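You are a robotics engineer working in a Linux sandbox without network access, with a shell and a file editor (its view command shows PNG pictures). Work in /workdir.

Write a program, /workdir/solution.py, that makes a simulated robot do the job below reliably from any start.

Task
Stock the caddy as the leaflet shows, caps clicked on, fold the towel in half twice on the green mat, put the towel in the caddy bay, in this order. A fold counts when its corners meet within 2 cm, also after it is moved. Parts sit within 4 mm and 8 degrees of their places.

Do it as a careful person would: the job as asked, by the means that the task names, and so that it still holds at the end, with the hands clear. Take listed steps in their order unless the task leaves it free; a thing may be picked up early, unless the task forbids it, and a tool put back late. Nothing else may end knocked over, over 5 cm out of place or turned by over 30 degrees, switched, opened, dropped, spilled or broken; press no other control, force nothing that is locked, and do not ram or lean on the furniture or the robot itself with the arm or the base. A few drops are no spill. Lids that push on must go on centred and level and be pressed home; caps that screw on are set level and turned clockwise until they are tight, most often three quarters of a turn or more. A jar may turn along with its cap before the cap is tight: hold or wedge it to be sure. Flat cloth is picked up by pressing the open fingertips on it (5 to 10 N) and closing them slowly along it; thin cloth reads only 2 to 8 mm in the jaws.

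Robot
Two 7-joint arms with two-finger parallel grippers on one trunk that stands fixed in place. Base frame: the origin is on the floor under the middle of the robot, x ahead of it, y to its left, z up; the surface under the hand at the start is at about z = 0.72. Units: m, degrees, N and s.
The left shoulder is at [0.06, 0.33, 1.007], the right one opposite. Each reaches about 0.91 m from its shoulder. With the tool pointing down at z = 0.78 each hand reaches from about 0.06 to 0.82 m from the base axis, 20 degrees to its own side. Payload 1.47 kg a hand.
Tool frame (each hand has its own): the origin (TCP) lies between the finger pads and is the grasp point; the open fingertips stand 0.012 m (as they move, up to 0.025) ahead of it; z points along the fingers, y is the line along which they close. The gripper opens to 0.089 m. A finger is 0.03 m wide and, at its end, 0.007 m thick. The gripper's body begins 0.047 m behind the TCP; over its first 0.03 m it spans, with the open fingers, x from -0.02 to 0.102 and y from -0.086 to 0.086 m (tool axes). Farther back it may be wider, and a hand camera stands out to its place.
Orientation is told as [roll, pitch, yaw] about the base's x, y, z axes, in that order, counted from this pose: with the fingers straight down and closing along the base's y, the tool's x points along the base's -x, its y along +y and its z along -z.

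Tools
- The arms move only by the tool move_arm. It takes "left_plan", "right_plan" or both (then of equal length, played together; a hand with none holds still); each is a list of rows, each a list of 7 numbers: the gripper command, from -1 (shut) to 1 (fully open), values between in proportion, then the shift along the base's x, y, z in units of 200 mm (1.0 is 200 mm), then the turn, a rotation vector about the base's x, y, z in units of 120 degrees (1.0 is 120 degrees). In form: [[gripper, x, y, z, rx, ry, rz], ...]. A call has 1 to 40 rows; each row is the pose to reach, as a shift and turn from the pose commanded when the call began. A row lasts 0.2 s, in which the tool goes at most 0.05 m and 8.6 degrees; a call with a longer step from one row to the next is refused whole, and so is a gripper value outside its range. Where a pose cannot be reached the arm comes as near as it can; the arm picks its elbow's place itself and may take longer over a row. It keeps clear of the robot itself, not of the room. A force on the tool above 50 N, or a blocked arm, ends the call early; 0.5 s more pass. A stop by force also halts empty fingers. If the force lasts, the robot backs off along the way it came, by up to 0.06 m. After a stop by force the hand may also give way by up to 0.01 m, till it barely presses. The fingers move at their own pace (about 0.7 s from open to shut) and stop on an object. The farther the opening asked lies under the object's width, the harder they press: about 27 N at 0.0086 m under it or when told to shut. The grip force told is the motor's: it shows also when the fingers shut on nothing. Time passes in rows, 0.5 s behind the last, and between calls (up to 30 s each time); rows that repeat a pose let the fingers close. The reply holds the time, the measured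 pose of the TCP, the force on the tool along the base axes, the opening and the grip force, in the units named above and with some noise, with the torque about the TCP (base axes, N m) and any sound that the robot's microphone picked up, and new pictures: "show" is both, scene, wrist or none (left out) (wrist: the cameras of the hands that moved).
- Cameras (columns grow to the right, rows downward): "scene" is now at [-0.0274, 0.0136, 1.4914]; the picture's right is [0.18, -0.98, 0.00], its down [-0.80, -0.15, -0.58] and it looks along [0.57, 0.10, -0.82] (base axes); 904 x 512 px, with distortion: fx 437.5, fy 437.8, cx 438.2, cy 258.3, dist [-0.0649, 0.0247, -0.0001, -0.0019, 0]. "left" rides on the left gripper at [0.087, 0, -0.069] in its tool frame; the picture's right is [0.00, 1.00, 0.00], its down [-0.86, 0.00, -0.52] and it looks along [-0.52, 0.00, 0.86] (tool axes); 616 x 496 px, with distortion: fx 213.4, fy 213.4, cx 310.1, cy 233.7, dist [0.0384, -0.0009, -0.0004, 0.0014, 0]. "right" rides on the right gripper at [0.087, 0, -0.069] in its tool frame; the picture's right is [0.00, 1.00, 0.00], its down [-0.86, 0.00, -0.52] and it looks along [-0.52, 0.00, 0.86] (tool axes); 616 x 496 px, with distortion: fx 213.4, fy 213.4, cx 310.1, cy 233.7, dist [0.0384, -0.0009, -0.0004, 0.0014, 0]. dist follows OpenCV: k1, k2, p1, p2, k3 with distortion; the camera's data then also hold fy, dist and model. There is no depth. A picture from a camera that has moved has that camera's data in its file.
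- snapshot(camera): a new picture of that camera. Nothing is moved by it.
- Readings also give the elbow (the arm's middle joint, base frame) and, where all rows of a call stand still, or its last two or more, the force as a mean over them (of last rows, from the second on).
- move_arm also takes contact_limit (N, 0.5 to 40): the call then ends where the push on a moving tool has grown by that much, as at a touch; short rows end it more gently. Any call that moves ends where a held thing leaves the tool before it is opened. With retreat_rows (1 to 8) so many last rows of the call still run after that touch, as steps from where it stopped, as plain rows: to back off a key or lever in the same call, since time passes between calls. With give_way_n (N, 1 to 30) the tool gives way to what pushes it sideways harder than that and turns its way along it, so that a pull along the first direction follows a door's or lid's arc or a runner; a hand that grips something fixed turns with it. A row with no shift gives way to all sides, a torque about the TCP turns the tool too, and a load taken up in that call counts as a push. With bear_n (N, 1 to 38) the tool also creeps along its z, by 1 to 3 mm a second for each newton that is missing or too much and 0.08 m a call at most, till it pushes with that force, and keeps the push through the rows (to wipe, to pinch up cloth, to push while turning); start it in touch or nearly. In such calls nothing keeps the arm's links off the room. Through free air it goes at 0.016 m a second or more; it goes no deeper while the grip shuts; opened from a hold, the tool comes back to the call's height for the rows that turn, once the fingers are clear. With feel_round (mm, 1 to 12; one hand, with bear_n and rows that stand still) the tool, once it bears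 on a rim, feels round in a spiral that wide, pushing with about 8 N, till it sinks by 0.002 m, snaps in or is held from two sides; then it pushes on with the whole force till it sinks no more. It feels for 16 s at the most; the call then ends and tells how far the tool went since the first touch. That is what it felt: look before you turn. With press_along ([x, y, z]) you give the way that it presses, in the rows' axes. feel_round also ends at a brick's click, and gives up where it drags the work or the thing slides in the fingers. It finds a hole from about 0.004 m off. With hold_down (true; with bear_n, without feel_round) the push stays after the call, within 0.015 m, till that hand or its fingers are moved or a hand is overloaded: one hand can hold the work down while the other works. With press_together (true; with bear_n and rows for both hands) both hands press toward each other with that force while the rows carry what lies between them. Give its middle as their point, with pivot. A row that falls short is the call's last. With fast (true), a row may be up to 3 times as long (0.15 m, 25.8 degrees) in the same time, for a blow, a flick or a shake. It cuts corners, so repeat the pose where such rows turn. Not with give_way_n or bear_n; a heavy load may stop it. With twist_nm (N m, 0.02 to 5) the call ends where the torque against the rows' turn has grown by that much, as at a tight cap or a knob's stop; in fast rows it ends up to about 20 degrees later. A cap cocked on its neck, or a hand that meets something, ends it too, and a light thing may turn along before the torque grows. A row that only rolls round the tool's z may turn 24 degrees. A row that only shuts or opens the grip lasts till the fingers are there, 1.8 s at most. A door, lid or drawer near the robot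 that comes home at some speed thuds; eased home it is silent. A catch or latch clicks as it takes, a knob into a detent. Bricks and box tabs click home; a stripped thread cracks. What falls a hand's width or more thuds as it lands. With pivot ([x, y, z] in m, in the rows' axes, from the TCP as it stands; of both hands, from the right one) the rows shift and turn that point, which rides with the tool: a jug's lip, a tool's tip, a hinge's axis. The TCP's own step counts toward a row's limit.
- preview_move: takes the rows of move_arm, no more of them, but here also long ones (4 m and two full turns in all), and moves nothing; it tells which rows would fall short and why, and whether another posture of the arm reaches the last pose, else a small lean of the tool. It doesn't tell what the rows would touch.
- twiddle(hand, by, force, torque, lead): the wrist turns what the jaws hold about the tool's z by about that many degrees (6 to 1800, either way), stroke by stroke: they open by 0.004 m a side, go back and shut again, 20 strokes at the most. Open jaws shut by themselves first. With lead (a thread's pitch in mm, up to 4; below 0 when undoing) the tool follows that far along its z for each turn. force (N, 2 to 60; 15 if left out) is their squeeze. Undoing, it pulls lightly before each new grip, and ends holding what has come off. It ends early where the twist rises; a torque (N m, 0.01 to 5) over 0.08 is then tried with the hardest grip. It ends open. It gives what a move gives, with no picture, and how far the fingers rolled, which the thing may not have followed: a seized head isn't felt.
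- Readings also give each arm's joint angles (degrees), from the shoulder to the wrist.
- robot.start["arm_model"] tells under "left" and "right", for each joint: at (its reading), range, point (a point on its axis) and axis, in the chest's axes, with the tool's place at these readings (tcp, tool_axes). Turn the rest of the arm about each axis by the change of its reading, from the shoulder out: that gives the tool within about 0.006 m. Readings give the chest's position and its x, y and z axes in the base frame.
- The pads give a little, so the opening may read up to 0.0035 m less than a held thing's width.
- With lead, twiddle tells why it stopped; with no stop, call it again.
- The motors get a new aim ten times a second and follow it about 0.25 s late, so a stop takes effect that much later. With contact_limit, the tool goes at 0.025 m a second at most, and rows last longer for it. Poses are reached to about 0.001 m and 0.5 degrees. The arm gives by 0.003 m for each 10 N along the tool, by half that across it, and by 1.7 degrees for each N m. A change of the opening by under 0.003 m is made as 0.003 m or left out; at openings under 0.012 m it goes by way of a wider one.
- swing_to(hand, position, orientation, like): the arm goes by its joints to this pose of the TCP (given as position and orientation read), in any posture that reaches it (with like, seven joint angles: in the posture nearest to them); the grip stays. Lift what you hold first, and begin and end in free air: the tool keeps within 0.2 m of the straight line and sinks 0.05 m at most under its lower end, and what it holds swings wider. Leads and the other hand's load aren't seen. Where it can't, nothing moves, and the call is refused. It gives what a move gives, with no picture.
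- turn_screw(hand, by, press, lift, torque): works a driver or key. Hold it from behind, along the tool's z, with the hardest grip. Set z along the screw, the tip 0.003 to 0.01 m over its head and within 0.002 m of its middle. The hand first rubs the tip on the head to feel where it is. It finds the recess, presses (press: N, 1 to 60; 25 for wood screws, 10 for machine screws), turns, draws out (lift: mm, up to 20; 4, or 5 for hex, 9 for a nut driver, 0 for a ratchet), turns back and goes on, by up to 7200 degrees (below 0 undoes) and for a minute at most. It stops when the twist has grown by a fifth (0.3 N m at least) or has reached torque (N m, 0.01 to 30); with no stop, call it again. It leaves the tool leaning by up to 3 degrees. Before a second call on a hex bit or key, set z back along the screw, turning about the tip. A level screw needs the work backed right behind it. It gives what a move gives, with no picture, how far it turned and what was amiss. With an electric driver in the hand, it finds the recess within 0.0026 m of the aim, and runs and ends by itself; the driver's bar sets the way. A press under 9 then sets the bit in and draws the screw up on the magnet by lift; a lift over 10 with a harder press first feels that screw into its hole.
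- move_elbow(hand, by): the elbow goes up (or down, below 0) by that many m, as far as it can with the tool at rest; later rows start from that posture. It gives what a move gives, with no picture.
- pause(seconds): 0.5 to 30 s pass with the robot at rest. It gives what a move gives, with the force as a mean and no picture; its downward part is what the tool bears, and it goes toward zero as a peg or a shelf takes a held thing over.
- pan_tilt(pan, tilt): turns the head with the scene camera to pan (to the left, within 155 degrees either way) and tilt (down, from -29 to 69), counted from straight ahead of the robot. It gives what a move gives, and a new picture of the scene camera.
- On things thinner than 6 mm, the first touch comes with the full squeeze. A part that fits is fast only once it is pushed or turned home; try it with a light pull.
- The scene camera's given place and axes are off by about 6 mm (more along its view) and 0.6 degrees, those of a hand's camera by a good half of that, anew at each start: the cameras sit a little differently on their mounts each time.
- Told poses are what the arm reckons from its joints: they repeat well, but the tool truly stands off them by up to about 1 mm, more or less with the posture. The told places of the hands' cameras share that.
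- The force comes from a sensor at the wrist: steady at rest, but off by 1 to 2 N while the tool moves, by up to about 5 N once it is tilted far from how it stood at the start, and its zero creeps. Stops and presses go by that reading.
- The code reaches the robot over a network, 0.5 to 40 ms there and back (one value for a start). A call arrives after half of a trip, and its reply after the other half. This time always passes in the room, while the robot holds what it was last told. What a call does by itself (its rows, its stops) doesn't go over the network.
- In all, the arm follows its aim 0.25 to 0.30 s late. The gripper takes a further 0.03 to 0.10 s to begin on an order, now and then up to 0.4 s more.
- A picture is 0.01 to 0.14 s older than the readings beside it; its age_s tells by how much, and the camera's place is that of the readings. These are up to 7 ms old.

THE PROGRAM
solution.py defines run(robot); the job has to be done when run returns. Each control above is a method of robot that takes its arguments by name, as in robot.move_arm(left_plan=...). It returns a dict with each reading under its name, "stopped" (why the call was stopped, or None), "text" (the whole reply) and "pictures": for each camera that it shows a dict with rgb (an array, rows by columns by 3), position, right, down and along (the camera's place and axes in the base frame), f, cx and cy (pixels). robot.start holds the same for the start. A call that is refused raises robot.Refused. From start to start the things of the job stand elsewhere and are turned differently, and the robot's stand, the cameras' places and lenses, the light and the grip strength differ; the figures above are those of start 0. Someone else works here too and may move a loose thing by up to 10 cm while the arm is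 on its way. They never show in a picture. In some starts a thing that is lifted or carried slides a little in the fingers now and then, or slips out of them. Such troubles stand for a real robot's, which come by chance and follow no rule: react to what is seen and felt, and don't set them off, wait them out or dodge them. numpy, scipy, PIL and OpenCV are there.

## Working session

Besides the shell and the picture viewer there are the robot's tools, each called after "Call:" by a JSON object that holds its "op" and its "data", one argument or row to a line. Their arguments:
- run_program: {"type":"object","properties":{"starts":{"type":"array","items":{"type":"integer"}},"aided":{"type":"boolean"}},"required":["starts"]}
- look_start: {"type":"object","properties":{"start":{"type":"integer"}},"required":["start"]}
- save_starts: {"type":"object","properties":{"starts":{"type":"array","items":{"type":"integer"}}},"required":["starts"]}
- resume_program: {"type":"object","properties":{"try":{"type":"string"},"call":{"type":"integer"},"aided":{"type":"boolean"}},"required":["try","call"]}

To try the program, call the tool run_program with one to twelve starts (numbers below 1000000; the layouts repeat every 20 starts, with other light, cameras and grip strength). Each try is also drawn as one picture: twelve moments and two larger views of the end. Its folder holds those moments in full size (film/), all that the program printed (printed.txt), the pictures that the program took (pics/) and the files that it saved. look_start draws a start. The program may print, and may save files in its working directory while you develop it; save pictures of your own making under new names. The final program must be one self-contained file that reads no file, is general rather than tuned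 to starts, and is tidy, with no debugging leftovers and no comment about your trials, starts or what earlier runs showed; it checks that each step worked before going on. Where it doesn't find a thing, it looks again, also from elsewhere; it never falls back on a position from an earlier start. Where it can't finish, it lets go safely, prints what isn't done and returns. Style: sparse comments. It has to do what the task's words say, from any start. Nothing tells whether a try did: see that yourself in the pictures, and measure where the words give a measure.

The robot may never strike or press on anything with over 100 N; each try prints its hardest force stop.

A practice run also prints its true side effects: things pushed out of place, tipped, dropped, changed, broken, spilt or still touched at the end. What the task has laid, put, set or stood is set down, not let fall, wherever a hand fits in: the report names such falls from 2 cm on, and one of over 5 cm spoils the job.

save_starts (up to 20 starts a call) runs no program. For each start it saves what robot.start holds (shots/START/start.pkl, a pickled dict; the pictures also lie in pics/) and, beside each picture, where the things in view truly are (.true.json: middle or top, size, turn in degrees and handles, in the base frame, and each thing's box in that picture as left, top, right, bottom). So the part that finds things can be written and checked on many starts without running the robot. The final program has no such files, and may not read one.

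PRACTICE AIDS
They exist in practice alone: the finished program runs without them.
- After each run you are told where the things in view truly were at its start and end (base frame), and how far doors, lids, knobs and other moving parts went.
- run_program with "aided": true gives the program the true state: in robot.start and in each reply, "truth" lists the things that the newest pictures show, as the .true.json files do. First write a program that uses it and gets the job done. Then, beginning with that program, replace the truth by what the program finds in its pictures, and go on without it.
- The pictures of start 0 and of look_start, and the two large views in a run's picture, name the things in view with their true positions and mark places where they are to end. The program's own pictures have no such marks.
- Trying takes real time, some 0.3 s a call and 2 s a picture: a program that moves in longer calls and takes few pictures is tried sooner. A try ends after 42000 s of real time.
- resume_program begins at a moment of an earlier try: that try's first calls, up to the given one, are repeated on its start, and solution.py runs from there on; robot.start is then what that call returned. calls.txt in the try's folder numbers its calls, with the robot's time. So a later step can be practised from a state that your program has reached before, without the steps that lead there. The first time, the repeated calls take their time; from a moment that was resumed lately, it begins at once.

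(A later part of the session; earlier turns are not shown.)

```bash
cd /workdir; cat src/70_stock.py
```

```text
# ---------------------------------------------------------------- stocking the caddy

ORDER = ('pot', 'can', 'lid', 'red cap', 'green bottle', 'blue bottle', 'green cap', 'blue cap', 'remover', 'brush', 'swab tube')
# Each cap with the part that it goes on, and the height of its rim on that part when home.
CAPS = {'lid': ('pot', 0.0705), 'red cap': ('can', 0.14), 'green cap': ('green bottle', 0.0825), 'blue cap': ('blue bottle', 0.0825)}
PICK_PLAY, PLACE_PLAY, CLEAR, SQUEEZE = 0.005, 0.003, 0.014, 0.009
HAND = 'right'


class Stocker:
    def __init__(self, arms, hands):
        self.arms, self.hands, self.chain = arms, hands, arms.chain[HAND]
        self.caddy, self.bodies, self.placed, self.snaps = None, {}, set(), 0
        self.blocked, self.misfits, self.doubted, self.jostled = set(), [], {}, False

    def others(self, name):
        return [body for other, body in self.bodies.items() if other != name]

    def look(self, camera=HAND):
        return paint(self.arms.look(camera), level_grid(self.caddy.xy - [0.05, 0], (0.25, 0.22), 0.005, TABLE))

    def within_reach(self, pos, rot):
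        joints = self.chain.posture(pos, rot)
        return joints is not None and abs(joints[6]) < 150 and joints[3] < 163

    def go(self, way):
        return self.arms.play({HAND: way + way[-1:]})

    def rise(self, z):
        pos, rot = self.arms.aim[HAND]
        return self.arms.line(HAND, *self.hands.eased(HAND, at(pos, max(z, pos[2])), rot))

    def visit(self, xy, z, nose):
        way = self.rise(z)
        self.go(way + self.arms.line(HAND, *self.hands.pose(HAND, at(xy, z), nose, 0), FULL, start=way[-1]))
        return self.look()

    def spots(self, centre, half, cell=0.005):
        spots = level_grid(centre, half, cell, 0).reshape(-1, 3)[:, :2]
        spots = spots[spots[:, 0] < self.caddy.xy[0] + 0.2]
        return lifted(spots, self.caddy.ground(spots))

    def survey(self):
        """Find the caddy, and learn from its holes how the hand's camera is mounted."""
        arms = self.arms
        for _ in range(3):
            self.hands.park(HAND)
            self.caddy, match = spot_caddy(arms.look('scene'), (0.65, -0.15), (0.3, 0.45), range(0, 360, 4))
            plate = self.caddy.world(PLATE)
            if match < 0.6 or not self.hands.enter(HAND, at(plate - [0.1, 0], 0.98), -90):
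                arms.robot.pan_tilt(pan=heading(plate), tilt=55)
                continue
            views = [self.visit(plate + shift, z, nose) for shift, z, nose in (
                ((-0.03, 0), 0.91, -90), ((-0.03, 0), 0.84, -90), ((-0.07, 0), 0.91, -45), ((-0.07, 0.0), 0.91, 20),
                ((-0.03, 0), 0.91, 90), ((-0.03, -0.02), 0.84, 90), ((-0.03, 0), 0.91, 90))]
            caddy, match = spot_caddy(views[0], plate, 0.04, self.caddy.yaw + np.arange(-4, 5))
            caddy, fix, share = fit_caddy(views, caddy, list(HOLES), True)
            log('caddy', caddy.xy.round(4), round(caddy.yaw, 2), match, share, fix.round(4).tolist(), arms.reply['time_s'])
            if share > 0.25:
                self.caddy, arms.fix[HAND] = caddy, fix
                return
        raise Failed('the caddy was not found')

    def follow_caddy(self):
        """Look at the empty holes again, in case the caddy has shifted with all that stands in it."""
        plate, old = self.caddy.world(PLATE), self.caddy
        views = [self.visit(plate - [0.05, 0], 0.95, nose) for nose in (-90, 0, 90)]
        empty = [name for name in HOLES if name not in self.placed]
        caddy, _, share = fit_caddy(views, old, empty) if empty else (old, None, 0)
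        log('caddy again', (1000 * (caddy.world(PLATE) - plate)).round(1), round(caddy.yaw - old.yaw, 2), share)
        if share > 0.2 and np.linalg.norm(caddy.world(PLATE) - plate) > 0.0015:
            self.caddy = caddy
            for name in self.placed:
                self.bodies[name] = Body(name, at(caddy.world(old.local(self.bodies[name].foot[:2])), self.bodies[name].foot[2]))

    def follow_part(self, name):
        """Look at a part in its hole, where it has some play."""
        body = self.bodies[name]
        views = [self.visit(body.foot[:2] - 0.06 * toward(nose), 0.94, nose) for nose in (-60, 0, 60)]
        seen, quality = settle(views, body, self.others(name), 0.006)
        log('  followed', name, off(body), off(seen), round(quality, 2))
        if quality > 0.25:
            self.bodies[name] = seen

    def find_parts(self):
        """Find all that is still to be placed, standing in front of the caddy or fallen anywhere."""
        centre = self.caddy.xy
        views = [self.visit(centre + shift, 0.93, nose) for shift, nose in (
            ((-0.22, -0.17), 45), ((-0.27, -0.02), 0), ((-0.22, 0.13), -45))]
        before, self.bodies = self.bodies, {name: self.bodies[name] for name in self.placed}
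        spots, doubtful = self.spots(centre - [0.15, 0], (0.3, 0.35)), []
        for name in SHAPES:
            if name not in self.placed:
                body, fit = find_part(views, name, spots[spots[:, 2] == TABLE], self.others(name))
                if fit < 1:
                    other, better = self.best_pose(views, name, spots)
                    if fit < 0.7 or better > fit + 0.15 * (np.linalg.norm(other.middle - body.middle) > 0.05):
                        body, fit = other, better
                    log(' found', name, body and off(body), body and body.axis.round(1), round(fit, 2))
                if fit > 0.7:
                    self.bodies[name] = body = body.like(before.get(name, body))
                    doubtful += [body] if fit < 0.85 or not body.upright else []
        for body in doubtful:
            if not self.inspect(body):
                del self.bodies[body.name]

    def best_pose(self, views, name, spots):
        holes = [at(self.caddy.hole(hole), CADDY_FLOOR) for hole in HOLES if HOLES[hole][2] > SHAPES[name].radius]
        body, fit = max(find_part(views, name, np.vstack([spots, *holes]), self.others(name)),
                        find_part(views, name, spots, self.others(name), lying=True), key=lambda found: found[1])
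        if body and abs(body.axis[2]) < 0.15:
            axis, middle = unit(at(body.axis, 0)), at(body.middle, self.caddy.ground(body.middle[:2]) + body.shape.radius)
            if abs(middle[2] - body.middle[2]) < 0.005:
                body = Body(name, middle - axis * body.shape.height / 2, axis)
        return body, fit

    def search(self, name):
        """Look all over the table for a part, from the head and from the hand, and then closely at the likeliest places."""
        centre = self.caddy.xy
        spots = self.spots(centre + [-0.12, 0.15], (0.32, 0.55), 0.007)
        views = [self.visit(centre + shift, 0.98, nose) for shift, nose in (((-0.08, -0.1), 0), ((-0.2, 0.2), 0))]
        self.hands.park(HAND)
        guesses = [self.best_pose([view], name, spots) for view in (*views, self.look('scene'))]
        self.hands.enter(HAND, at(centre - [0.2, 0], 1.0), 0)
        for guess, fit in sorted(guesses, key=lambda found: -found[1]):
            log(' guess', name, guess and off(guess), round(fit, 2))
            if fit > 0.45 and self.inspect(guess):
                return
        raise Failed(f'the {name} was not found')

    def inspect(self, guess):
        """Look at a part from two sides; True if it is there."""
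        name, xy = guess.name, guess.middle[:2]
        outward = heading(xy - self.chain.shoulder[:2])
        views = [self.visit(xy - 0.03 * toward(outward), 0.93, outward + turn) for turn in (-80, 0, 80)]
        body, fit = self.best_pose(views, name, self.spots(xy, 0.06, 0.004))
        log(' inspected', name, body and off(body), body and body.axis.round(2), round(fit, 2))
        there = fit > (0.8 if body and body.middle[1] > self.caddy.xy[1] + 0.21 else 0.68)
        if there:
            self.bodies[name] = body.like(guess)
        return there

    def seat(self, name):
        if name in CAPS:
            return Body(name, self.bodies[CAPS[name][0]].point(CAPS[name][1]))
        return Body(name, at(self.caddy.hole(name), CADDY_FLOOR))

    def clear_of_all(self, pose):
        return min((apart(pose, other) for other in self.others(pose.name)), default=1)

    def stopovers(self, body):
        """Poses on a part's way to standing upright, on the most open spots in front of the caddy or in its bay."""
        name, shape = body.name, body.shape
        areas = [self.spots(self.caddy.xy + [-0.225, y], 0.025, 0.025) for y in (-0.15, -0.04, 0.05, 0.13)]
        standing = [max((Body(name, spot) for spot in area), key=self.clear_of_all) for area in areas]
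        standing = sorted([*standing, Body(name, at(self.caddy.world(BAY), CADDY_FLOOR))], key=self.clear_of_all, reverse=True)
        standing = [pose for pose in standing if self.clear_of_all(pose) > 0.015]
        yield from standing
        for angle, stand in itertools.product((180, -135, 135, -90, 90, 0), standing):
            axis = at(toward(angle), 0)
            pose = Body(name, stand.foot - axis * shape.height / 2 + shape.radius * UP, axis)
            if self.clear_of_all(pose) > 0.015 and self.plan(body, pose) and self.plan(pose, stand):
                yield pose
        if body.axis[2] < -0.9:
            yield from (Body(name, stand.point(shape.height), -UP) for stand in standing)

    def route(self, name):
        """The next move on a part's way to its seat, as (part, goal, plan) or None; it may be to clear a neighbour away."""
        body = self.bodies[name]
        near = [other for other in self.others(name) if other.name not in self.placed and apart(body, other) < 0.05]
        moves = itertools.chain([(body, self.seat(name))] * body.upright,
                                ((part, goal) for part in [body, *near] for goal in self.stopovers(part)))
        for part, goal in moves:
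            plan = np.linalg.norm(goal.foot - part.foot) + np.linalg.norm(goal.axis - part.axis) > 0.02 and self.plan(part, goal)
            if plan:
                return part, goal, plan
        return None

    def ceiling(self, name, start, end):
        """The height at which the hand clears what stands about its way."""
        run = end[:2] - start[:2]
        tops = [CADDY_TOP + 0.02]
        for body in self.others(name):
            share = np.clip((body.middle[:2] - start[:2]) @ run / max(run @ run, 1e-9), 0, 1)
            if np.linalg.norm(start[:2] + share * run - body.middle[:2]) < 0.14:
                tops.append(body.top)
        return max(tops) + 0.02

    def skyline(self, name, xy):
        """The height of the highest thing at or close to each of some places."""
        heights = np.where((np.abs(self.caddy.local(xy)) < CADDY_HALF + CLEAR).all(-1), CADDY_TOP, TABLE)
        for body in self.others(name):
            heights = np.maximum(heights, body.top * (body_distance(lifted(xy, body.middle[2]), body) < CLEAR))
        return heights

    def carry_way(self, grip, start, end):
        """Rows that take a held part from one pose of the hand to another, no higher than it has to go."""
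        line = self.arms.line
        way = [(*start, grip.width - SQUEEZE)]
        across = way + line(HAND, *end, step=0.02, start=way[0])
        own = np.vstack([*hand_points(grip.width), grip.points()])
        points = np.array([at(pos, 0) + own @ tool_axes(rot).T for pos, rot, _ in across])
        needs = ndimage.maximum_filter1d((self.skyline(grip.name, points[..., :2]) + CLEAR - points[..., 2]).max(1), 3)
        needs[[0, -1]] = np.maximum(needs[[0, -1]], [start[0][2], end[0][2]])
        heights = np.minimum(np.maximum.accumulate(needs), np.maximum.accumulate(needs[::-1])[::-1])
        for (pos, rot, _), z in zip(across, heights):
            way += line(HAND, at(pos, z), rot, step=0.03, start=way[-1])
        return way[1:] + line(HAND, *end, step=0.03, start=way[-1])

    def plan(self, body, goal):
        """The grip and the two spins that leave the hand most room at a part and at its goal, or None."""
        name, others = body.name, self.others(body.name)
        if body.upright and goal.upright:
            kinds = [(pitch, 0.012) for pitch in (0, 15, 30, 45, 55, -15, -30)]
        else:
            kinds = [(pitch, depth) for pitch in (45, 58, -30, -38, 90, 70, -70, -90, -125, -135, 145)
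                     for depth in (0.01, 0.003, -0.003) if depth > 0 or abs(toward(pitch)[0]) > 0.5]
        spins, lasts, options = spins_on(body), spins_on(goal), []
        for pitch, depth in kinds:
            for rank, low in enumerate(GRIPS[name]):
                grip = Grip(name, pitch, low, depth)
                pick, place = (np.minimum(grip.rooms(pose, play, others, self.caddy), 0.011)
                               for pose, play in ((body, PICK_PLAY), (goal, PLACE_PLAY)))
                merit = (np.minimum.outer(pick, place) + 0.2 * np.add.outer(pick, place) - 5e-5 * abs(pitch) + 0.3 * depth
                         - 0.0015 * rank - 8e-6 * (np.abs(np.subtract.outer(spins, lasts)) + np.abs(lasts + 170)))
                options += [(merit[i, j], grip, spins[i], lasts[j]) for i in np.flatnonzero(pick > 0.002)
                            for j in np.flatnonzero(place > 0.002) if (name, spins[i] % 180 // 30) not in self.blocked]
        feasible = functools.cache(lambda grip, pose, spin: all(self.within_reach(*grip.pose(pose, spin, rise)) for rise in (0, 0.07)))
        ranked = (option[1:] for option in sorted(options, key=lambda option: -option[0]))
        ranked = (option for option in ranked if feasible(option[0], goal, option[2]) and feasible(option[0], body, option[1]))
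        for grip, spin, last in itertools.islice(ranked, 150):
            if all(self.within_reach(*row[:2]) for row in self.carry_way(grip, grip.pose(body, spin), grip.pose(goal, last))[::2]):
                return grip, spin, last
        return None

    def reach_for(self, pos, rot, gap):
        """Bring the empty hand over everything to a pose."""
        arms = self.arms
        high = self.ceiling(None, arms.aim[HAND][0], pos) + 0.03
        way = self.rise(high)
        if np.abs(np.array(arms.reply[HAND + '_joint angles'])[[0, 2]]).max() > 100:
            self.go(way + arms.line(HAND, *self.hands.pose(HAND, at(self.caddy.xy - [0.16, 0], 1.0), 0, 0), start=way[-1]))
            self.hands.enter(HAND, at(self.caddy.xy - [0.18, 0], 1.0), 0)
            way = arms.line(HAND)
        way += arms.line(HAND, *self.hands.eased(HAND, at(pos, max(high, pos[2])), rot), gap, start=way[-1])
        self.go(way + arms.line(HAND, pos, rot, start=way[-1]))
        if np.linalg.norm(arms.pose(HAND)[0] - pos) > 0.004:
            raise Missed('the hand did not get there')

    def confirm(self, body, reach):
        """The part as the hand's camera sees it now, within reach of where it was."""
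        view, others = self.look(), self.others(body.name)
        if not body.upright:
            seen, quality = edge_fit([view], body, others, level_grid((0, 0), reach / 2, 0.0005, 0).reshape(-1, 3))
        else:
            seen, quality = settle([view], body, others, reach)
        like = likeness([view], seen, others)[0]
        log('  seen', off(seen), round(quality, 2), round(like, 2), self.arms.reply['time_s'])
        found_again = np.linalg.norm(self.doubted.get(body.name, 0) - body.foot) < 0.005
        if not found_again and (quality < 0.22 or like < 0.2 and body.upright):
            self.doubted[body.name] = body.foot
            raise Missed(f'the {body.name} is not where it was')
        return seen if quality >= 0.22 else body

    def pick(self, body, grip, spin):
        arms = self.arms
        pos, rot = grip.pose(body, spin)
        rise = body.top + 0.045 - pos[2]
        self.reach_for(pos + rise * UP, rot, grip.width + 2 * PICK_PLAY)
        for reach in (0.01, 0.005, 0.005):
            last, body = body, self.confirm(body, reach)
            if reach < 0.01 and np.linalg.norm(body.foot - last.foot) < 0.002:
                break
            arms.move(HAND, *grip.pose(body, spin, rise))
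        self.bodies[body.name] = body
        pos, rot = grip.pose(body, spin)
        if not arms.move(HAND, pos, rot, step=0.02, contact_limit=3) and arms.pose(HAND)[0][2] > pos[2] + 0.003:
            self.misfits.append((body.name, spin % 180 // 30))
            self.blocked = {fit for fit in self.misfits[-4:] if self.misfits.count(fit) > 1}
            raise Missed(f'the fingers touched something on the way to the {body.name}')
        arms.move(HAND, gap=grip.width - SQUEEZE)
        if abs(arms.opening(HAND) - grip.width) > 0.005:
            arms.move(HAND, gap=grip.width + 2 * PICK_PLAY)
            raise Missed(f'the fingers did not get the {body.name}')

    def carry(self, grip, goal, spin, rise):
        arms = self.arms
        arrived = self.go(self.carry_way(grip, arms.aim[HAND], grip.pose(goal, spin, rise)))
        if arms.opening(HAND) < grip.width - 0.005:
            raise Missed(f'the {grip.name} slipped out')
        return arrived

    def lower(self, grip, goal, spin, limit):
        """Lower a held part until it rests; returns how far over its goal it stopped."""
        self.arms.move(HAND, *grip.pose(goal, spin, -0.008), step=0.004, contact_limit=limit)
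        return self.shortfall(grip, goal)

    def shortfall(self, grip, goal):
        if self.arms.opening(HAND) < grip.width - 0.005:
            raise Missed(f'the {grip.name} slipped out')
        log('   foot over goal', (1000 * (grip.body(*self.arms.pose(HAND)).foot - goal.foot)).round(1))
        return grip.body(*self.arms.pose(HAND)).foot[2] - goal.foot[2]

    def let_go(self, grip, goal):
        arms = self.arms
        self.bodies[goal.name] = goal
        arms.move(HAND, gap=grip.width + 2 * PLACE_PLAY)
        self.go(arms.line(HAND, at(arms.aim[HAND][0], goal.top + 0.045), step=0.02))

    def set_down(self, grip, goal, spin):
        self.carry(grip, goal, spin, 0.02)
        self.lower(grip, goal, spin, 4)
        self.let_go(grip, goal)

    def push(self, limit):
        """Push straight down, harder and harder, until something snaps or the force reaches the limit."""
        arms = self.arms
        start, snaps = arms.pose(HAND)[0], arms.snaps
        for _ in range(18):
            pos, force = arms.pose(HAND)[0], arms.force(HAND)[2]
            if arms.snaps > snaps or force > limit - 1 or start[2] - pos[2] > 0.02:
                break
            if not arms.move(HAND, arms.aim[HAND][0] + at(start - pos, -np.clip(0.0005 * (limit - force), 0.001, 0.005)), count=2):
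                break
        log('    pushed', (1000 * (arms.pose(HAND)[0] - start)).round(1), arms.force(HAND), arms.snaps - snaps)

    def touch(self, point, yaws, bodies):
        """Set the shut fingertips on a point from above, in one of the given yaws; returns the pose."""
        points, now = np.vstack(hand_points(0)), split(self.arms.aim[HAND][1])[1]
        rots = [(attitude(yaw, pitch), pitch) for pitch in (0, 10, 20, 30, 45) for yaw in sorted(yaws, key=lambda yaw: abs(wrap(yaw - now)))]
        poses = [(point - tool_axes(rot) @ [-0.015 * (pitch > 0), 0, finger_reach(0)], rot) for rot, pitch in rots]
        for least, (pos, rot) in itertools.product((0.01, 0.001), poses):
            if (room_for(pos + points @ tool_axes(rot).T, bodies, self.caddy) > least
                    and all(self.within_reach(pos + rise * UP, rot) for rise in (-0.03, 0.02))):
                self.reach_for(pos + 0.015 * UP, rot, 0)
                self.arms.move(HAND, pos - 0.01 * UP, step=0.004, contact_limit=3)
                return pos
        raise Failed('there is no room for the fingers')

    def press(self, cap):
        pos = self.touch(cap.point(cap.shape.height), SPINS, [body for body in self.others(cap.name) if body.name != CAPS[cap.name][0]])
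        self.push(47)
        self.arms.move(HAND, pos + 0.02 * UP, step=0.02)

    def roll_clear(self, body):
        """Roll a lying part a little toward its more open side."""
        if abs(body.axis[2]) > 0.5:
            raise Failed(f'there is no room to take the {body.name}')
        others, side = self.others(body.name), unit(np.cross(body.axis, UP))
        way = max(side, -side, key=lambda way: room_for(body.middle + 0.035 * way[None], others, self.caddy))
        pos = self.touch(at(body.middle + 0.004 * way, body.middle[2] + body.shape.radius), [heading(way), heading(-way)], others)
        self.go(self.arms.line(HAND, self.arms.aim[HAND][0] + 0.02 * way, step=0.004))
        self.arms.move(HAND, pos + 0.02 * (way + UP), step=0.01)

    def insert(self, grip, seat, spin):
        """Put a held part into its hole or a held cap on its part; False if it is still in the hand."""
        arms, name = self.arms, seat.name
        self.carry(grip, seat, spin, (self.bodies[CAPS[name][0]].top if name in CAPS else CADDY_TOP) - seat.foot[2] + 0.012)
        play = 0.005 if name in CAPS else 0.018
        if play < self.lower(grip, seat, spin, 8) < (1 if name in self.misfits else 0.01):
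            self.jostled = True
            arms.play({HAND: [(*arms.aim[HAND], arms.gap[HAND])] * 3}, bear_n=10, feel_round=4, press_along=[0, 0, -1])
            brief(arms, HAND, '   felt')
        if self.shortfall(grip, seat) > play:
            return False
        self.let_go(grip, seat)
        return True

    def advance(self, name):
        """Take a part to its seat, or to a pose from which that will be possible; True once it is seated."""
        if name in CAPS and (self.jostled or name in self.misfits):
            self.follow_part(CAPS[name][0])
        move = self.route(name)
        if not move:
            log('ROLL', name)
            self.roll_clear(self.bodies[name])
            return self.review(self.bodies[name])
        body, goal, (grip, spin, last) = move
        log('plan', body.name, 'pitch', round(grip.pitch), 'foot', grip.foot.round(3), spin, last, goal.foot.round(3), goal.axis.round(1))
        self.pick(body, grip, spin)
        if not np.allclose(goal.foot, self.seat(name).foot):
            self.set_down(grip, goal, last)
            return self.review(goal)
        self.snaps = self.arms.snaps
        if not self.insert(grip, goal, last):
            self.set_down(grip, self.bodies[name], spin)
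            self.misfits.append(name)
            if name in CAPS and self.misfits.count(name) % 2 == 0:
                self.bodies[name] = self.bodies[name].upended()
            raise Missed(f'the {name} did not go in')
        return True

    def review(self, body):
        if not self.inspect(body):
            raise Missed(f'the {body.name} did not stay where it was put')
        return False

    def click_on(self, name):
        for _ in range(4):
            try:
                if self.arms.snaps == self.snaps:
                    self.press(self.bodies[name])
            except Missed as reason:
                print(f'Trying again: {reason}.')
        if self.arms.snaps == self.snaps:
            raise Failed(f'the {name} did not click on')

    def place(self, name):
        for _ in range(16):
            try:
                if name not in self.bodies:
                    self.search(name)
                if self.advance(name):
                    self.placed.add(name)
                    return self.click_on(name) if name in CAPS else None
            except Missed as reason:
                print(f'Looking again: {reason}.')
                log('MISSED', reason)
                self.go(self.rise(0.96))
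                if name in self.misfits:
                    self.follow_caddy()
                self.find_parts()
        raise Failed(f'the {name} could not be put in its place')

    def missing(self):
        """The parts that are not seen in their seats."""
        plate = self.caddy.world(PLATE)
        views = [self.visit(plate - [0.03, 0], 0.96, nose) for nose in (-90, 0, 90)]
        missing = []
        # The pot is all but hidden under its lid, and the brush shows little more than its bristles.
        for name in ORDER[1:]:
            body, others, least = self.bodies[name], self.others(name), 0.1 if name == 'brush' else 0.3
            if not any(likeness([view], pose, others)[0] > least for reach in (0, 0.012)
                       for pose in [settle(views, body, others, reach)[0] if reach else body] for view in views):
                missing.append(name)
        log('SEATS', missing)
        return missing

    def stock(self):
        self.survey()
        for _ in range(3):
            self.find_parts()
            for name in ORDER:
                if name not in self.placed:
                    self.place(name)
            missing = self.missing()
            if not missing:
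                return
            self.placed -= set(missing)
        raise Failed(f'the {missing[0]} did not stay in its place')
```

```bash
cd /workdir; cat src/10_motion.py src/20_caddy.py
```

```text
# ---------------------------------------------------------------- cameras and arms

class View:
    """A picture with its camera; fix is the mounting error (shift, rotation vector), gap the hand's opening."""

    def __init__(self, picture, fix=np.zeros(6), gap=None):
        self.picture, self.fix, self.gap = picture, fix, gap
        self.rgb = picture['rgb']
        axes = np.array([picture['right'], picture['down'], picture['along']], float)
        self.pos = np.array(picture['position'], float) + fix[:3] @ axes
        self.axes = Rot.from_rotvec(fix[3:]).as_matrix() @ axes
        self.f = np.array([picture['f'], picture.get('fy', picture['f'])], float)
        self.centre = np.array([picture['cx'], picture['cy']], float)
        self.dist = np.array(picture.get('dist', np.zeros(5)), float)

    def with_fix(self, fix):
        return View(self.picture, fix, self.gap)

    def project(self, points):
        q = (np.asarray(points, float) - self.pos) @ self.axes.T
        depth = np.maximum(q[..., 2], 1e-6)
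        x, y = np.clip(q[..., 0] / depth, -2.2, 2.2), np.clip(q[..., 1] / depth, -2.2, 2.2)
        k1, k2, p1, p2, k3 = self.dist
        r2 = x * x + y * y
        gain = 1 + r2 * (k1 + r2 * (k2 + r2 * k3))
        return np.stack([x * gain + 2 * p1 * x * y + p2 * (r2 + 2 * x * x),
                         y * gain + 2 * p2 * x * y + p1 * (r2 + 2 * y * y)], -1) * self.f + self.centre

    def rays(self, pixels):
        pixels = np.asarray(pixels, float)
        lens = np.array([[self.f[0], 0, self.centre[0]], [0, self.f[1], self.centre[1]], [0, 0, 1]])
        flat = cv2.undistortPointsIter(pixels.reshape(-1, 1, 2), lens, self.dist, None, None, (3, 20, 1e-9))
        rays = np.c_[flat.reshape(-1, 2), np.ones(len(flat))] @ self.axes
        return (rays / np.linalg.norm(rays, axis=1)[:, None]).reshape(pixels.shape[:-1] + (3,))

    def on_level(self, pixels, z):
        rays = self.rays(pixels)
        return self.pos + rays * ((z - self.pos[2]) / rays[..., 2])[..., None]

    def sample(self, image, points, outside=0):
        uv = self.project(points).astype(np.float32)
        grid = uv.reshape(-1, uv.shape[-2], 2)
        values = cv2.remap(image, grid, None, cv2.INTER_LINEAR, borderValue=(outside,) * 4)
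        return values.reshape(uv.shape[:-1] + image.shape[2:])


class Chain:
    """Kinematics of one arm."""

    def __init__(self, model, chest):
        self.at = np.radians(model['at'])
        self.low, self.high = np.radians(model['range']).T
        self.points = np.array(model['point']) + chest
        self.axes = np.array([unit(a) for a in model['axis']])
        self.skews = np.array([np.cross(np.eye(3), a) for a in self.axes])
        self.tcp = np.array(model['tcp']) + chest
        self.tool = Rot.from_matrix(np.array(model['tool_axes']).T).as_matrix()
        self.shoulder = self.points[0]
        self.side = np.sign(self.shoulder[1])

    def forward(self, joints):
        rot, shift, points, axes = np.eye(3), np.zeros(3), [], []
        for axis, skew, point, angle in zip(self.axes, self.skews, self.points, joints - self.at):
            points.append(rot @ point + shift)
            axes.append(rot @ axis)
            step = np.eye(3) + math.sin(angle) * skew + (1 - math.cos(angle)) * skew @ skew
            shift = shift + rot @ (point - step @ point)
            rot = rot @ step
        return rot @ self.tcp + shift, rot @ self.tool, np.array(points), np.array(axes)

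    def wrist(self, pos, rot):
        return pos + rot.apply([0, 0, 0.245])

    def twist(self, pos, rot):
        """Rough angle of the last joint with the elbow up."""
        return wrap(180 + self.side * (split(rot)[1] - heading(self.wrist(pos, rot) - self.shoulder)))

    def posture(self, pos, rot, elbow=0.0, bent=30.0):
        """Joint angles for a pose with joint 3 held at elbow degrees, or None."""
        first = -self.side * heading(self.wrist(pos, rot) - self.shoulder)
        joints = np.radians([first - 0.8 * elbow, 30, elbow, 85, 0, 60, self.twist(pos, rot)])
        aim, free = rot.as_matrix() @ TOOL_AT_REST, [0, 1, 3, 4, 5, 6]
        for _ in range(30):
            tcp, tool, points, axes = self.forward(joints)
            error = np.r_[pos - tcp, 0.3 * cv2.Rodrigues(aim @ tool.T)[0].ravel()]
            if np.linalg.norm(error) < 3e-4:
                joints = np.degrees(joints)
                joints[6] = wrap(joints[6])
                inside = np.all((joints > np.degrees(self.low) + 6) & (joints < np.degrees(self.high) - 6))
                return joints if inside and joints[3] > bent else None
            jacobian = np.c_[np.cross(axes, tcp - points), 0.3 * axes].T[:, free]
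            step = jacobian.T @ np.linalg.solve(jacobian @ jacobian.T + 1e-4 * np.eye(6), error)
            joints[free] += step * min(1, 0.5 / np.abs(step).max())
        return None


class Arms:
    """Absolute moves on top of the robot's relative rows."""

    def __init__(self, robot):
        self.robot = robot
        self.reply = robot.start
        chest = np.array(self.reply['chest position'])
        self.chain = {h: Chain(robot.start['arm_model'][h], chest) for h in HANDS}
        self.gap = {h: FULL for h in HANDS}
        self.aim = {h: self.pose(h) for h in HANDS}
        self.fix = {name: np.zeros(6) for name in (*HANDS, 'scene')}
        self.short = False
        self.snaps = 0

    def pose(self, hand):
        return (np.array(self.reply[hand + '_position'], float),
                Rot.from_euler('xyz', self.reply[hand + '_orientation'], degrees=True))

    def force(self, hand):
        return np.array(self.reply[hand + '_force'], float)

    def opening(self, hand):
        return self.reply[hand + '_opening']

    def look(self, camera):
        picture = self.robot.snapshot(camera=camera)['pictures'][camera]
        return View(picture, self.fix[camera], self.opening(camera) if camera in HANDS else None)

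    def line(self, hand, pos=None, rot=None, gap=None, step=0.045, count=None, start=None):
        """Rows (position, rotation, gap) along a straight line, turning the way the wrist can."""
        pos0, rot0 = start[:2] if start else self.aim[hand]
        pos = pos0 if pos is None else np.array(pos, float)
        rot = rot0 if rot is None else rot
        gap = (start[2] if start else self.gap[hand]) if gap is None else gap
        (tilt0, yaw0), (tilt, yaw) = split(rot0), split(rot)
        chain = self.chain[hand]
        wanted = chain.side * (chain.twist(pos, rot) - chain.twist(pos0, rot0))
        turn = wrap(yaw - yaw0)
        if abs(turn) > 5:
            turn = wanted + wrap(turn - wanted)
        angle = math.hypot(turn, math.degrees(np.linalg.norm(tilt - tilt0)))
        count = max(count or 1, math.ceil(np.linalg.norm(pos - pos0) / step), math.ceil(angle / 7.5))
        return [(pos0 + (pos - pos0) * t, Rot.from_rotvec(tilt0 + (tilt - tilt0) * t) * attitude(yaw0 + turn * t), gap)
                for t in np.arange(1, count + 1) / count]

    def play(self, ways, **options):
        """Run the rows of one or both hands; True if all of them ran."""
        count = max(len(way) for way in ways.values())
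        ways = {h: list(way) + [way[-1]] * (count - len(way)) for h, way in ways.items()}
        first = 0
        while first < count:
            plans = {h: [[min(1.0, 2 * gap / FULL - 1), *((pos - self.aim[h][0]) / 0.2),
                          *(np.degrees((rot * self.aim[h][1].inv()).as_rotvec()) / 120)]
                         for pos, rot, gap in way[first:first + 40]] for h, way in ways.items()}
            size = min(next((i for i, row in enumerate(plan) if np.linalg.norm(row[4:]) > 1.4), len(plan))
                       for plan in plans.values())
            self.reply = self.robot.move_arm(
                **{h + '_plan': np.array(plan[:size]).tolist() for h, plan in plans.items()}, **options)
            first += size
            self.short = 'out of reach' in self.reply['text']
            self.snaps += 'snap' in self.reply['text'] or 'click' in self.reply['text']
            astray = self.short or bool(self.reply['stopped'])
            for h, way in ways.items():
                pos, rot, self.gap[h] = way[first - 1]
                drifted = np.linalg.norm(self.force(h)) < 2 and np.linalg.norm(self.pose(h)[0] - pos) > 0.002
                self.aim[h] = self.pose(h) if astray or drifted or 'bear_n' in options else (pos, rot)
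            if astray:
                return False
        return True

    def move(self, hand, pos=None, rot=None, gap=None, step=0.045, count=None, **options):
        return self.play({hand: self.line(hand, pos, rot, gap, step, count)}, **options)

    def swing(self, hand, pos, rot):
        """Go by the joints to a pose in free air, in a known posture."""
        postures = (self.chain[hand].posture(pos, rot, elbow) for elbow in (0, -20, 20))
        joints = next((joints for joints in postures if joints is not None), None)
        if joints is None:
            return False
        try:
            self.reply = self.robot.swing_to(hand=hand, position=[float(v) for v in pos], like=joints.tolist(),
                                             orientation=rot.as_euler('xyz', degrees=True).tolist())
        except self.robot.Refused:
            return False
        arrived = np.linalg.norm(self.pose(hand)[0] - pos) < 0.004 and not self.reply['stopped']
        self.aim[hand] = (np.array(pos, float), rot) if arrived else self.pose(hand)
        return arrived


# ---------------------------------------------------------------- the caddy

# Caddy axes: u toward the row of large holes, v toward the bay. Holes as (u, v, radius), after the leaflet.
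HOLES = {
    'can': (0.072, -0.0693, 0.0277), 'pot': (0.072, -0.1395, 0.0267),
    'blue bottle': (0.0, -0.0693, 0.0207), 'green bottle': (0.0, -0.1395, 0.0207),
    'swab tube': (-0.0701, -0.0571, 0.0155), 'brush': (-0.0701, -0.1032, 0.0135), 'remover': (-0.0701, -0.1493, 0.0155),
}
CADDY_HALF = np.array([0.116, 0.175])
CADDY_TOP = TABLE + 0.036
CADDY_FLOOR = TABLE + 0.005
PLATE = np.array([0.0, -0.104])
BAY = np.array([0.0, 0.070])
BAY_HALF = np.array([0.111, 0.1])


class Caddy:
    def __init__(self, x, y, yaw):
        self.xy, self.yaw = np.array([x, y], float), float(yaw)

    def world(self, uv):
        return self.xy + np.asarray(uv, float) @ turn2(self.yaw).T

    def local(self, xy):
        return (np.asarray(xy, float) - self.xy) @ turn2(self.yaw)

    def hole(self, name):
        return self.world(HOLES[name][:2])

    def ground(self, xy):
        """The height of what a thing at these places rests on."""
        uv = self.local(xy)
        sunk = (np.abs(uv - BAY) < BAY_HALF).all(-1)
        around = np.where(xy[..., 1] > self.xy[1] + 0.21, MAT, TABLE)
        return np.where((np.abs(uv) > CADDY_HALF).any(-1), around, np.where(sunk, CADDY_FLOOR, CADDY_TOP))


def lifted(xy, z):
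    return np.concatenate([xy, np.broadcast_to(z, xy.shape[:-1])[..., None]], -1)


def level_grid(centre, half, cell, z):
    xs, ys = (np.arange(c - h, c + h + cell / 2, cell) for c, h in zip(centre, np.broadcast_to(half, 2)))
    return lifted(np.stack(np.meshgrid(xs, ys, indexing='ij'), -1), z)


def log_grey(view, blur=0.7):
    return np.log(cv2.GaussianBlur(view.rgb.astype(np.float32).mean(2), (0, 0), blur) + 6)


def spot_caddy(view, centre, half, yaws):
    """Match the pattern of holes in a picture; returns the caddy and the match (up to 1)."""
    cell = 0.002
    grid = level_grid(centre, np.add(half, 0.14), cell, CADDY_TOP)
    image = view.sample(log_grey(view), grid, 5.5)
    patch = level_grid((0, 0), 0.14, cell, 0)[..., :2]
    best = (-1.0, None)
    for yaw in yaws:
        uv = patch @ turn2(yaw) + PLATE
        plate = ((np.abs(uv[..., 0]) < 0.109) & (np.abs(uv[..., 1] - PLATE[1]) < 0.066)).astype(np.float32)
        depth = np.max([1 - (np.hypot(uv[..., 0] - u, uv[..., 1] - v) / r) ** 4 for u, v, r in HOLES.values()], 0)
        shape = -np.clip(depth, 0, 1).astype(np.float32)
        shape = (shape - (shape * plate).sum() / plate.sum()) * plate
        total, squares = (cv2.matchTemplate(power, plate, cv2.TM_CCORR) for power in (image - 4, (image - 4) ** 2))
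        spread = np.maximum(squares - total ** 2 / plate.sum(), 0.01 * plate.sum())
        match = cv2.matchTemplate(image - 4, shape, cv2.TM_CCORR) / np.sqrt(spread * (shape ** 2).sum())
        i, j = np.unravel_index(match.argmax(), match.shape)
        if match[i, j] > best[0]:
            middle = grid[i + len(patch) // 2, j + len(patch) // 2, :2]
            best = (float(match[i, j]), Caddy(*(middle - turn2(yaw) @ PLATE), yaw))
    return best[1], best[0]


def peak_offsets(response, offsets):
    """Where each row of responses peaks, between samples, and how high."""
    index = np.clip(response.argmax(1), 1, response.shape[1] - 2)
    before, top, after = (response[np.arange(len(response)), index + k] for k in (-1, 0, 1))
    shift = np.clip(0.5 * (before - after) / np.minimum(before - 2 * top + after, -1e-9), -1, 1)
    return offsets[index] + shift * (offsets[1] - offsets[0]), np.where(np.abs(shift) < 1, top, 0)


def hole_rims(view, caddy, names, reach):
    """Pixels on the rims of the named holes, each with its hole's (u, v, radius)."""
    grey = log_grey(view)
    ring = np.array([toward(a) for a in range(0, 360, 8)])
    offsets = np.linspace(-reach, reach, 25)
    pixels, holes = [np.zeros((0, 2))], [np.zeros((0, 3))]
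    for name in names:
        centre, radius = caddy.hole(name), HOLES[name][2]
        inner, outer = (view.sample(grey, lifted(centre + ring[:, None] * (radius + offsets + d)[:, None], CADDY_TOP), 9)
                        for d in (-0.0006, 0.0006))
        offset, strength = peak_offsets(outer - inner, offsets)
        rim = view.project(lifted(centre + ring * (radius + offset)[:, None], CADDY_TOP))
        keep = (strength > 0.06) & (np.maximum(inner, outer).max(1) < 8) & in_sight(view, rim)
        pixels.append(rim[keep])
        holes.append(np.tile(HOLES[name], (keep.sum(), 1)))
    return np.vstack(pixels), np.vstack(holes)


def in_sight(view, pixels):
    """Whether pixels lie in the picture and, for a hand camera, clear of the hand."""
    height, width = view.rgb.shape[:2]
    x, y = ((pixels - view.centre) / view.f).transpose(-1, *range(pixels.ndim - 1))
    inside = (pixels[..., 0] > 2) & (pixels[..., 0] < width - 3) & (pixels[..., 1] > 2) & (pixels[..., 1] < height - 3)
    if view.gap is None:
        return inside
    inner = (view.gap / 2 - 0.003) / 0.132
    between = (np.abs(x) < inner) & (y < 0.78)
    beside = y < 0.08 + 0.5 * (np.abs(x) - inner - 0.2).clip(0, 1)
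    return inside & (between | beside)


def fit_caddy(views, caddy, names, calibrate=False):
    """Refine the caddy's pose on hole rims, and with calibrate the camera's mounting error too.

    Returns the caddy, the mounting error and the share of rim points that agree."""
    state = np.r_[caddy.xy, math.radians(caddy.yaw), views[0].fix]
    prior, free = state.copy(), 9 if calibrate else 3
    spread = np.array([0.02, 0.02, 0.1, 0.004, 0.004, 0.004, 0.007, 0.007, 0.007])

    def unpack(values):
        full = np.r_[values, state[free:]]
        return Caddy(full[0], full[1], math.degrees(full[2])), [view.with_fix(full[3:]) for view in views]

    def misfit(values, rims):
        caddy, fixed = unpack(values)
        errors = [np.linalg.norm(caddy.local(view.on_level(pixels, CADDY_TOP)[:, :2]) - holes[:, :2], axis=1) - holes[:, 2]
                  for view, (pixels, holes) in zip(fixed, rims) if len(pixels)]
        return np.concatenate([*errors, (values - prior[:free]) / spread[:free] * 0.0005])

    share = 0.0
    for reach in (0.008, 0.005, 0.0025, 0.0015):
        caddy, fixed = unpack(state[:free])
        rims = [hole_rims(view, caddy, names, reach) for view in fixed]
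        state[:free] = optimize.least_squares(misfit, state[:free], args=(rims,), loss='cauchy', f_scale=reach / 5,
                                              x_scale=spread[:free], max_nfev=20).x
        share = (np.abs(misfit(state[:free], rims)[:-free]) < 0.0007).sum() / (45 * len(names) * len(views))
    return unpack(state[:free])[0], state[3:], share
```

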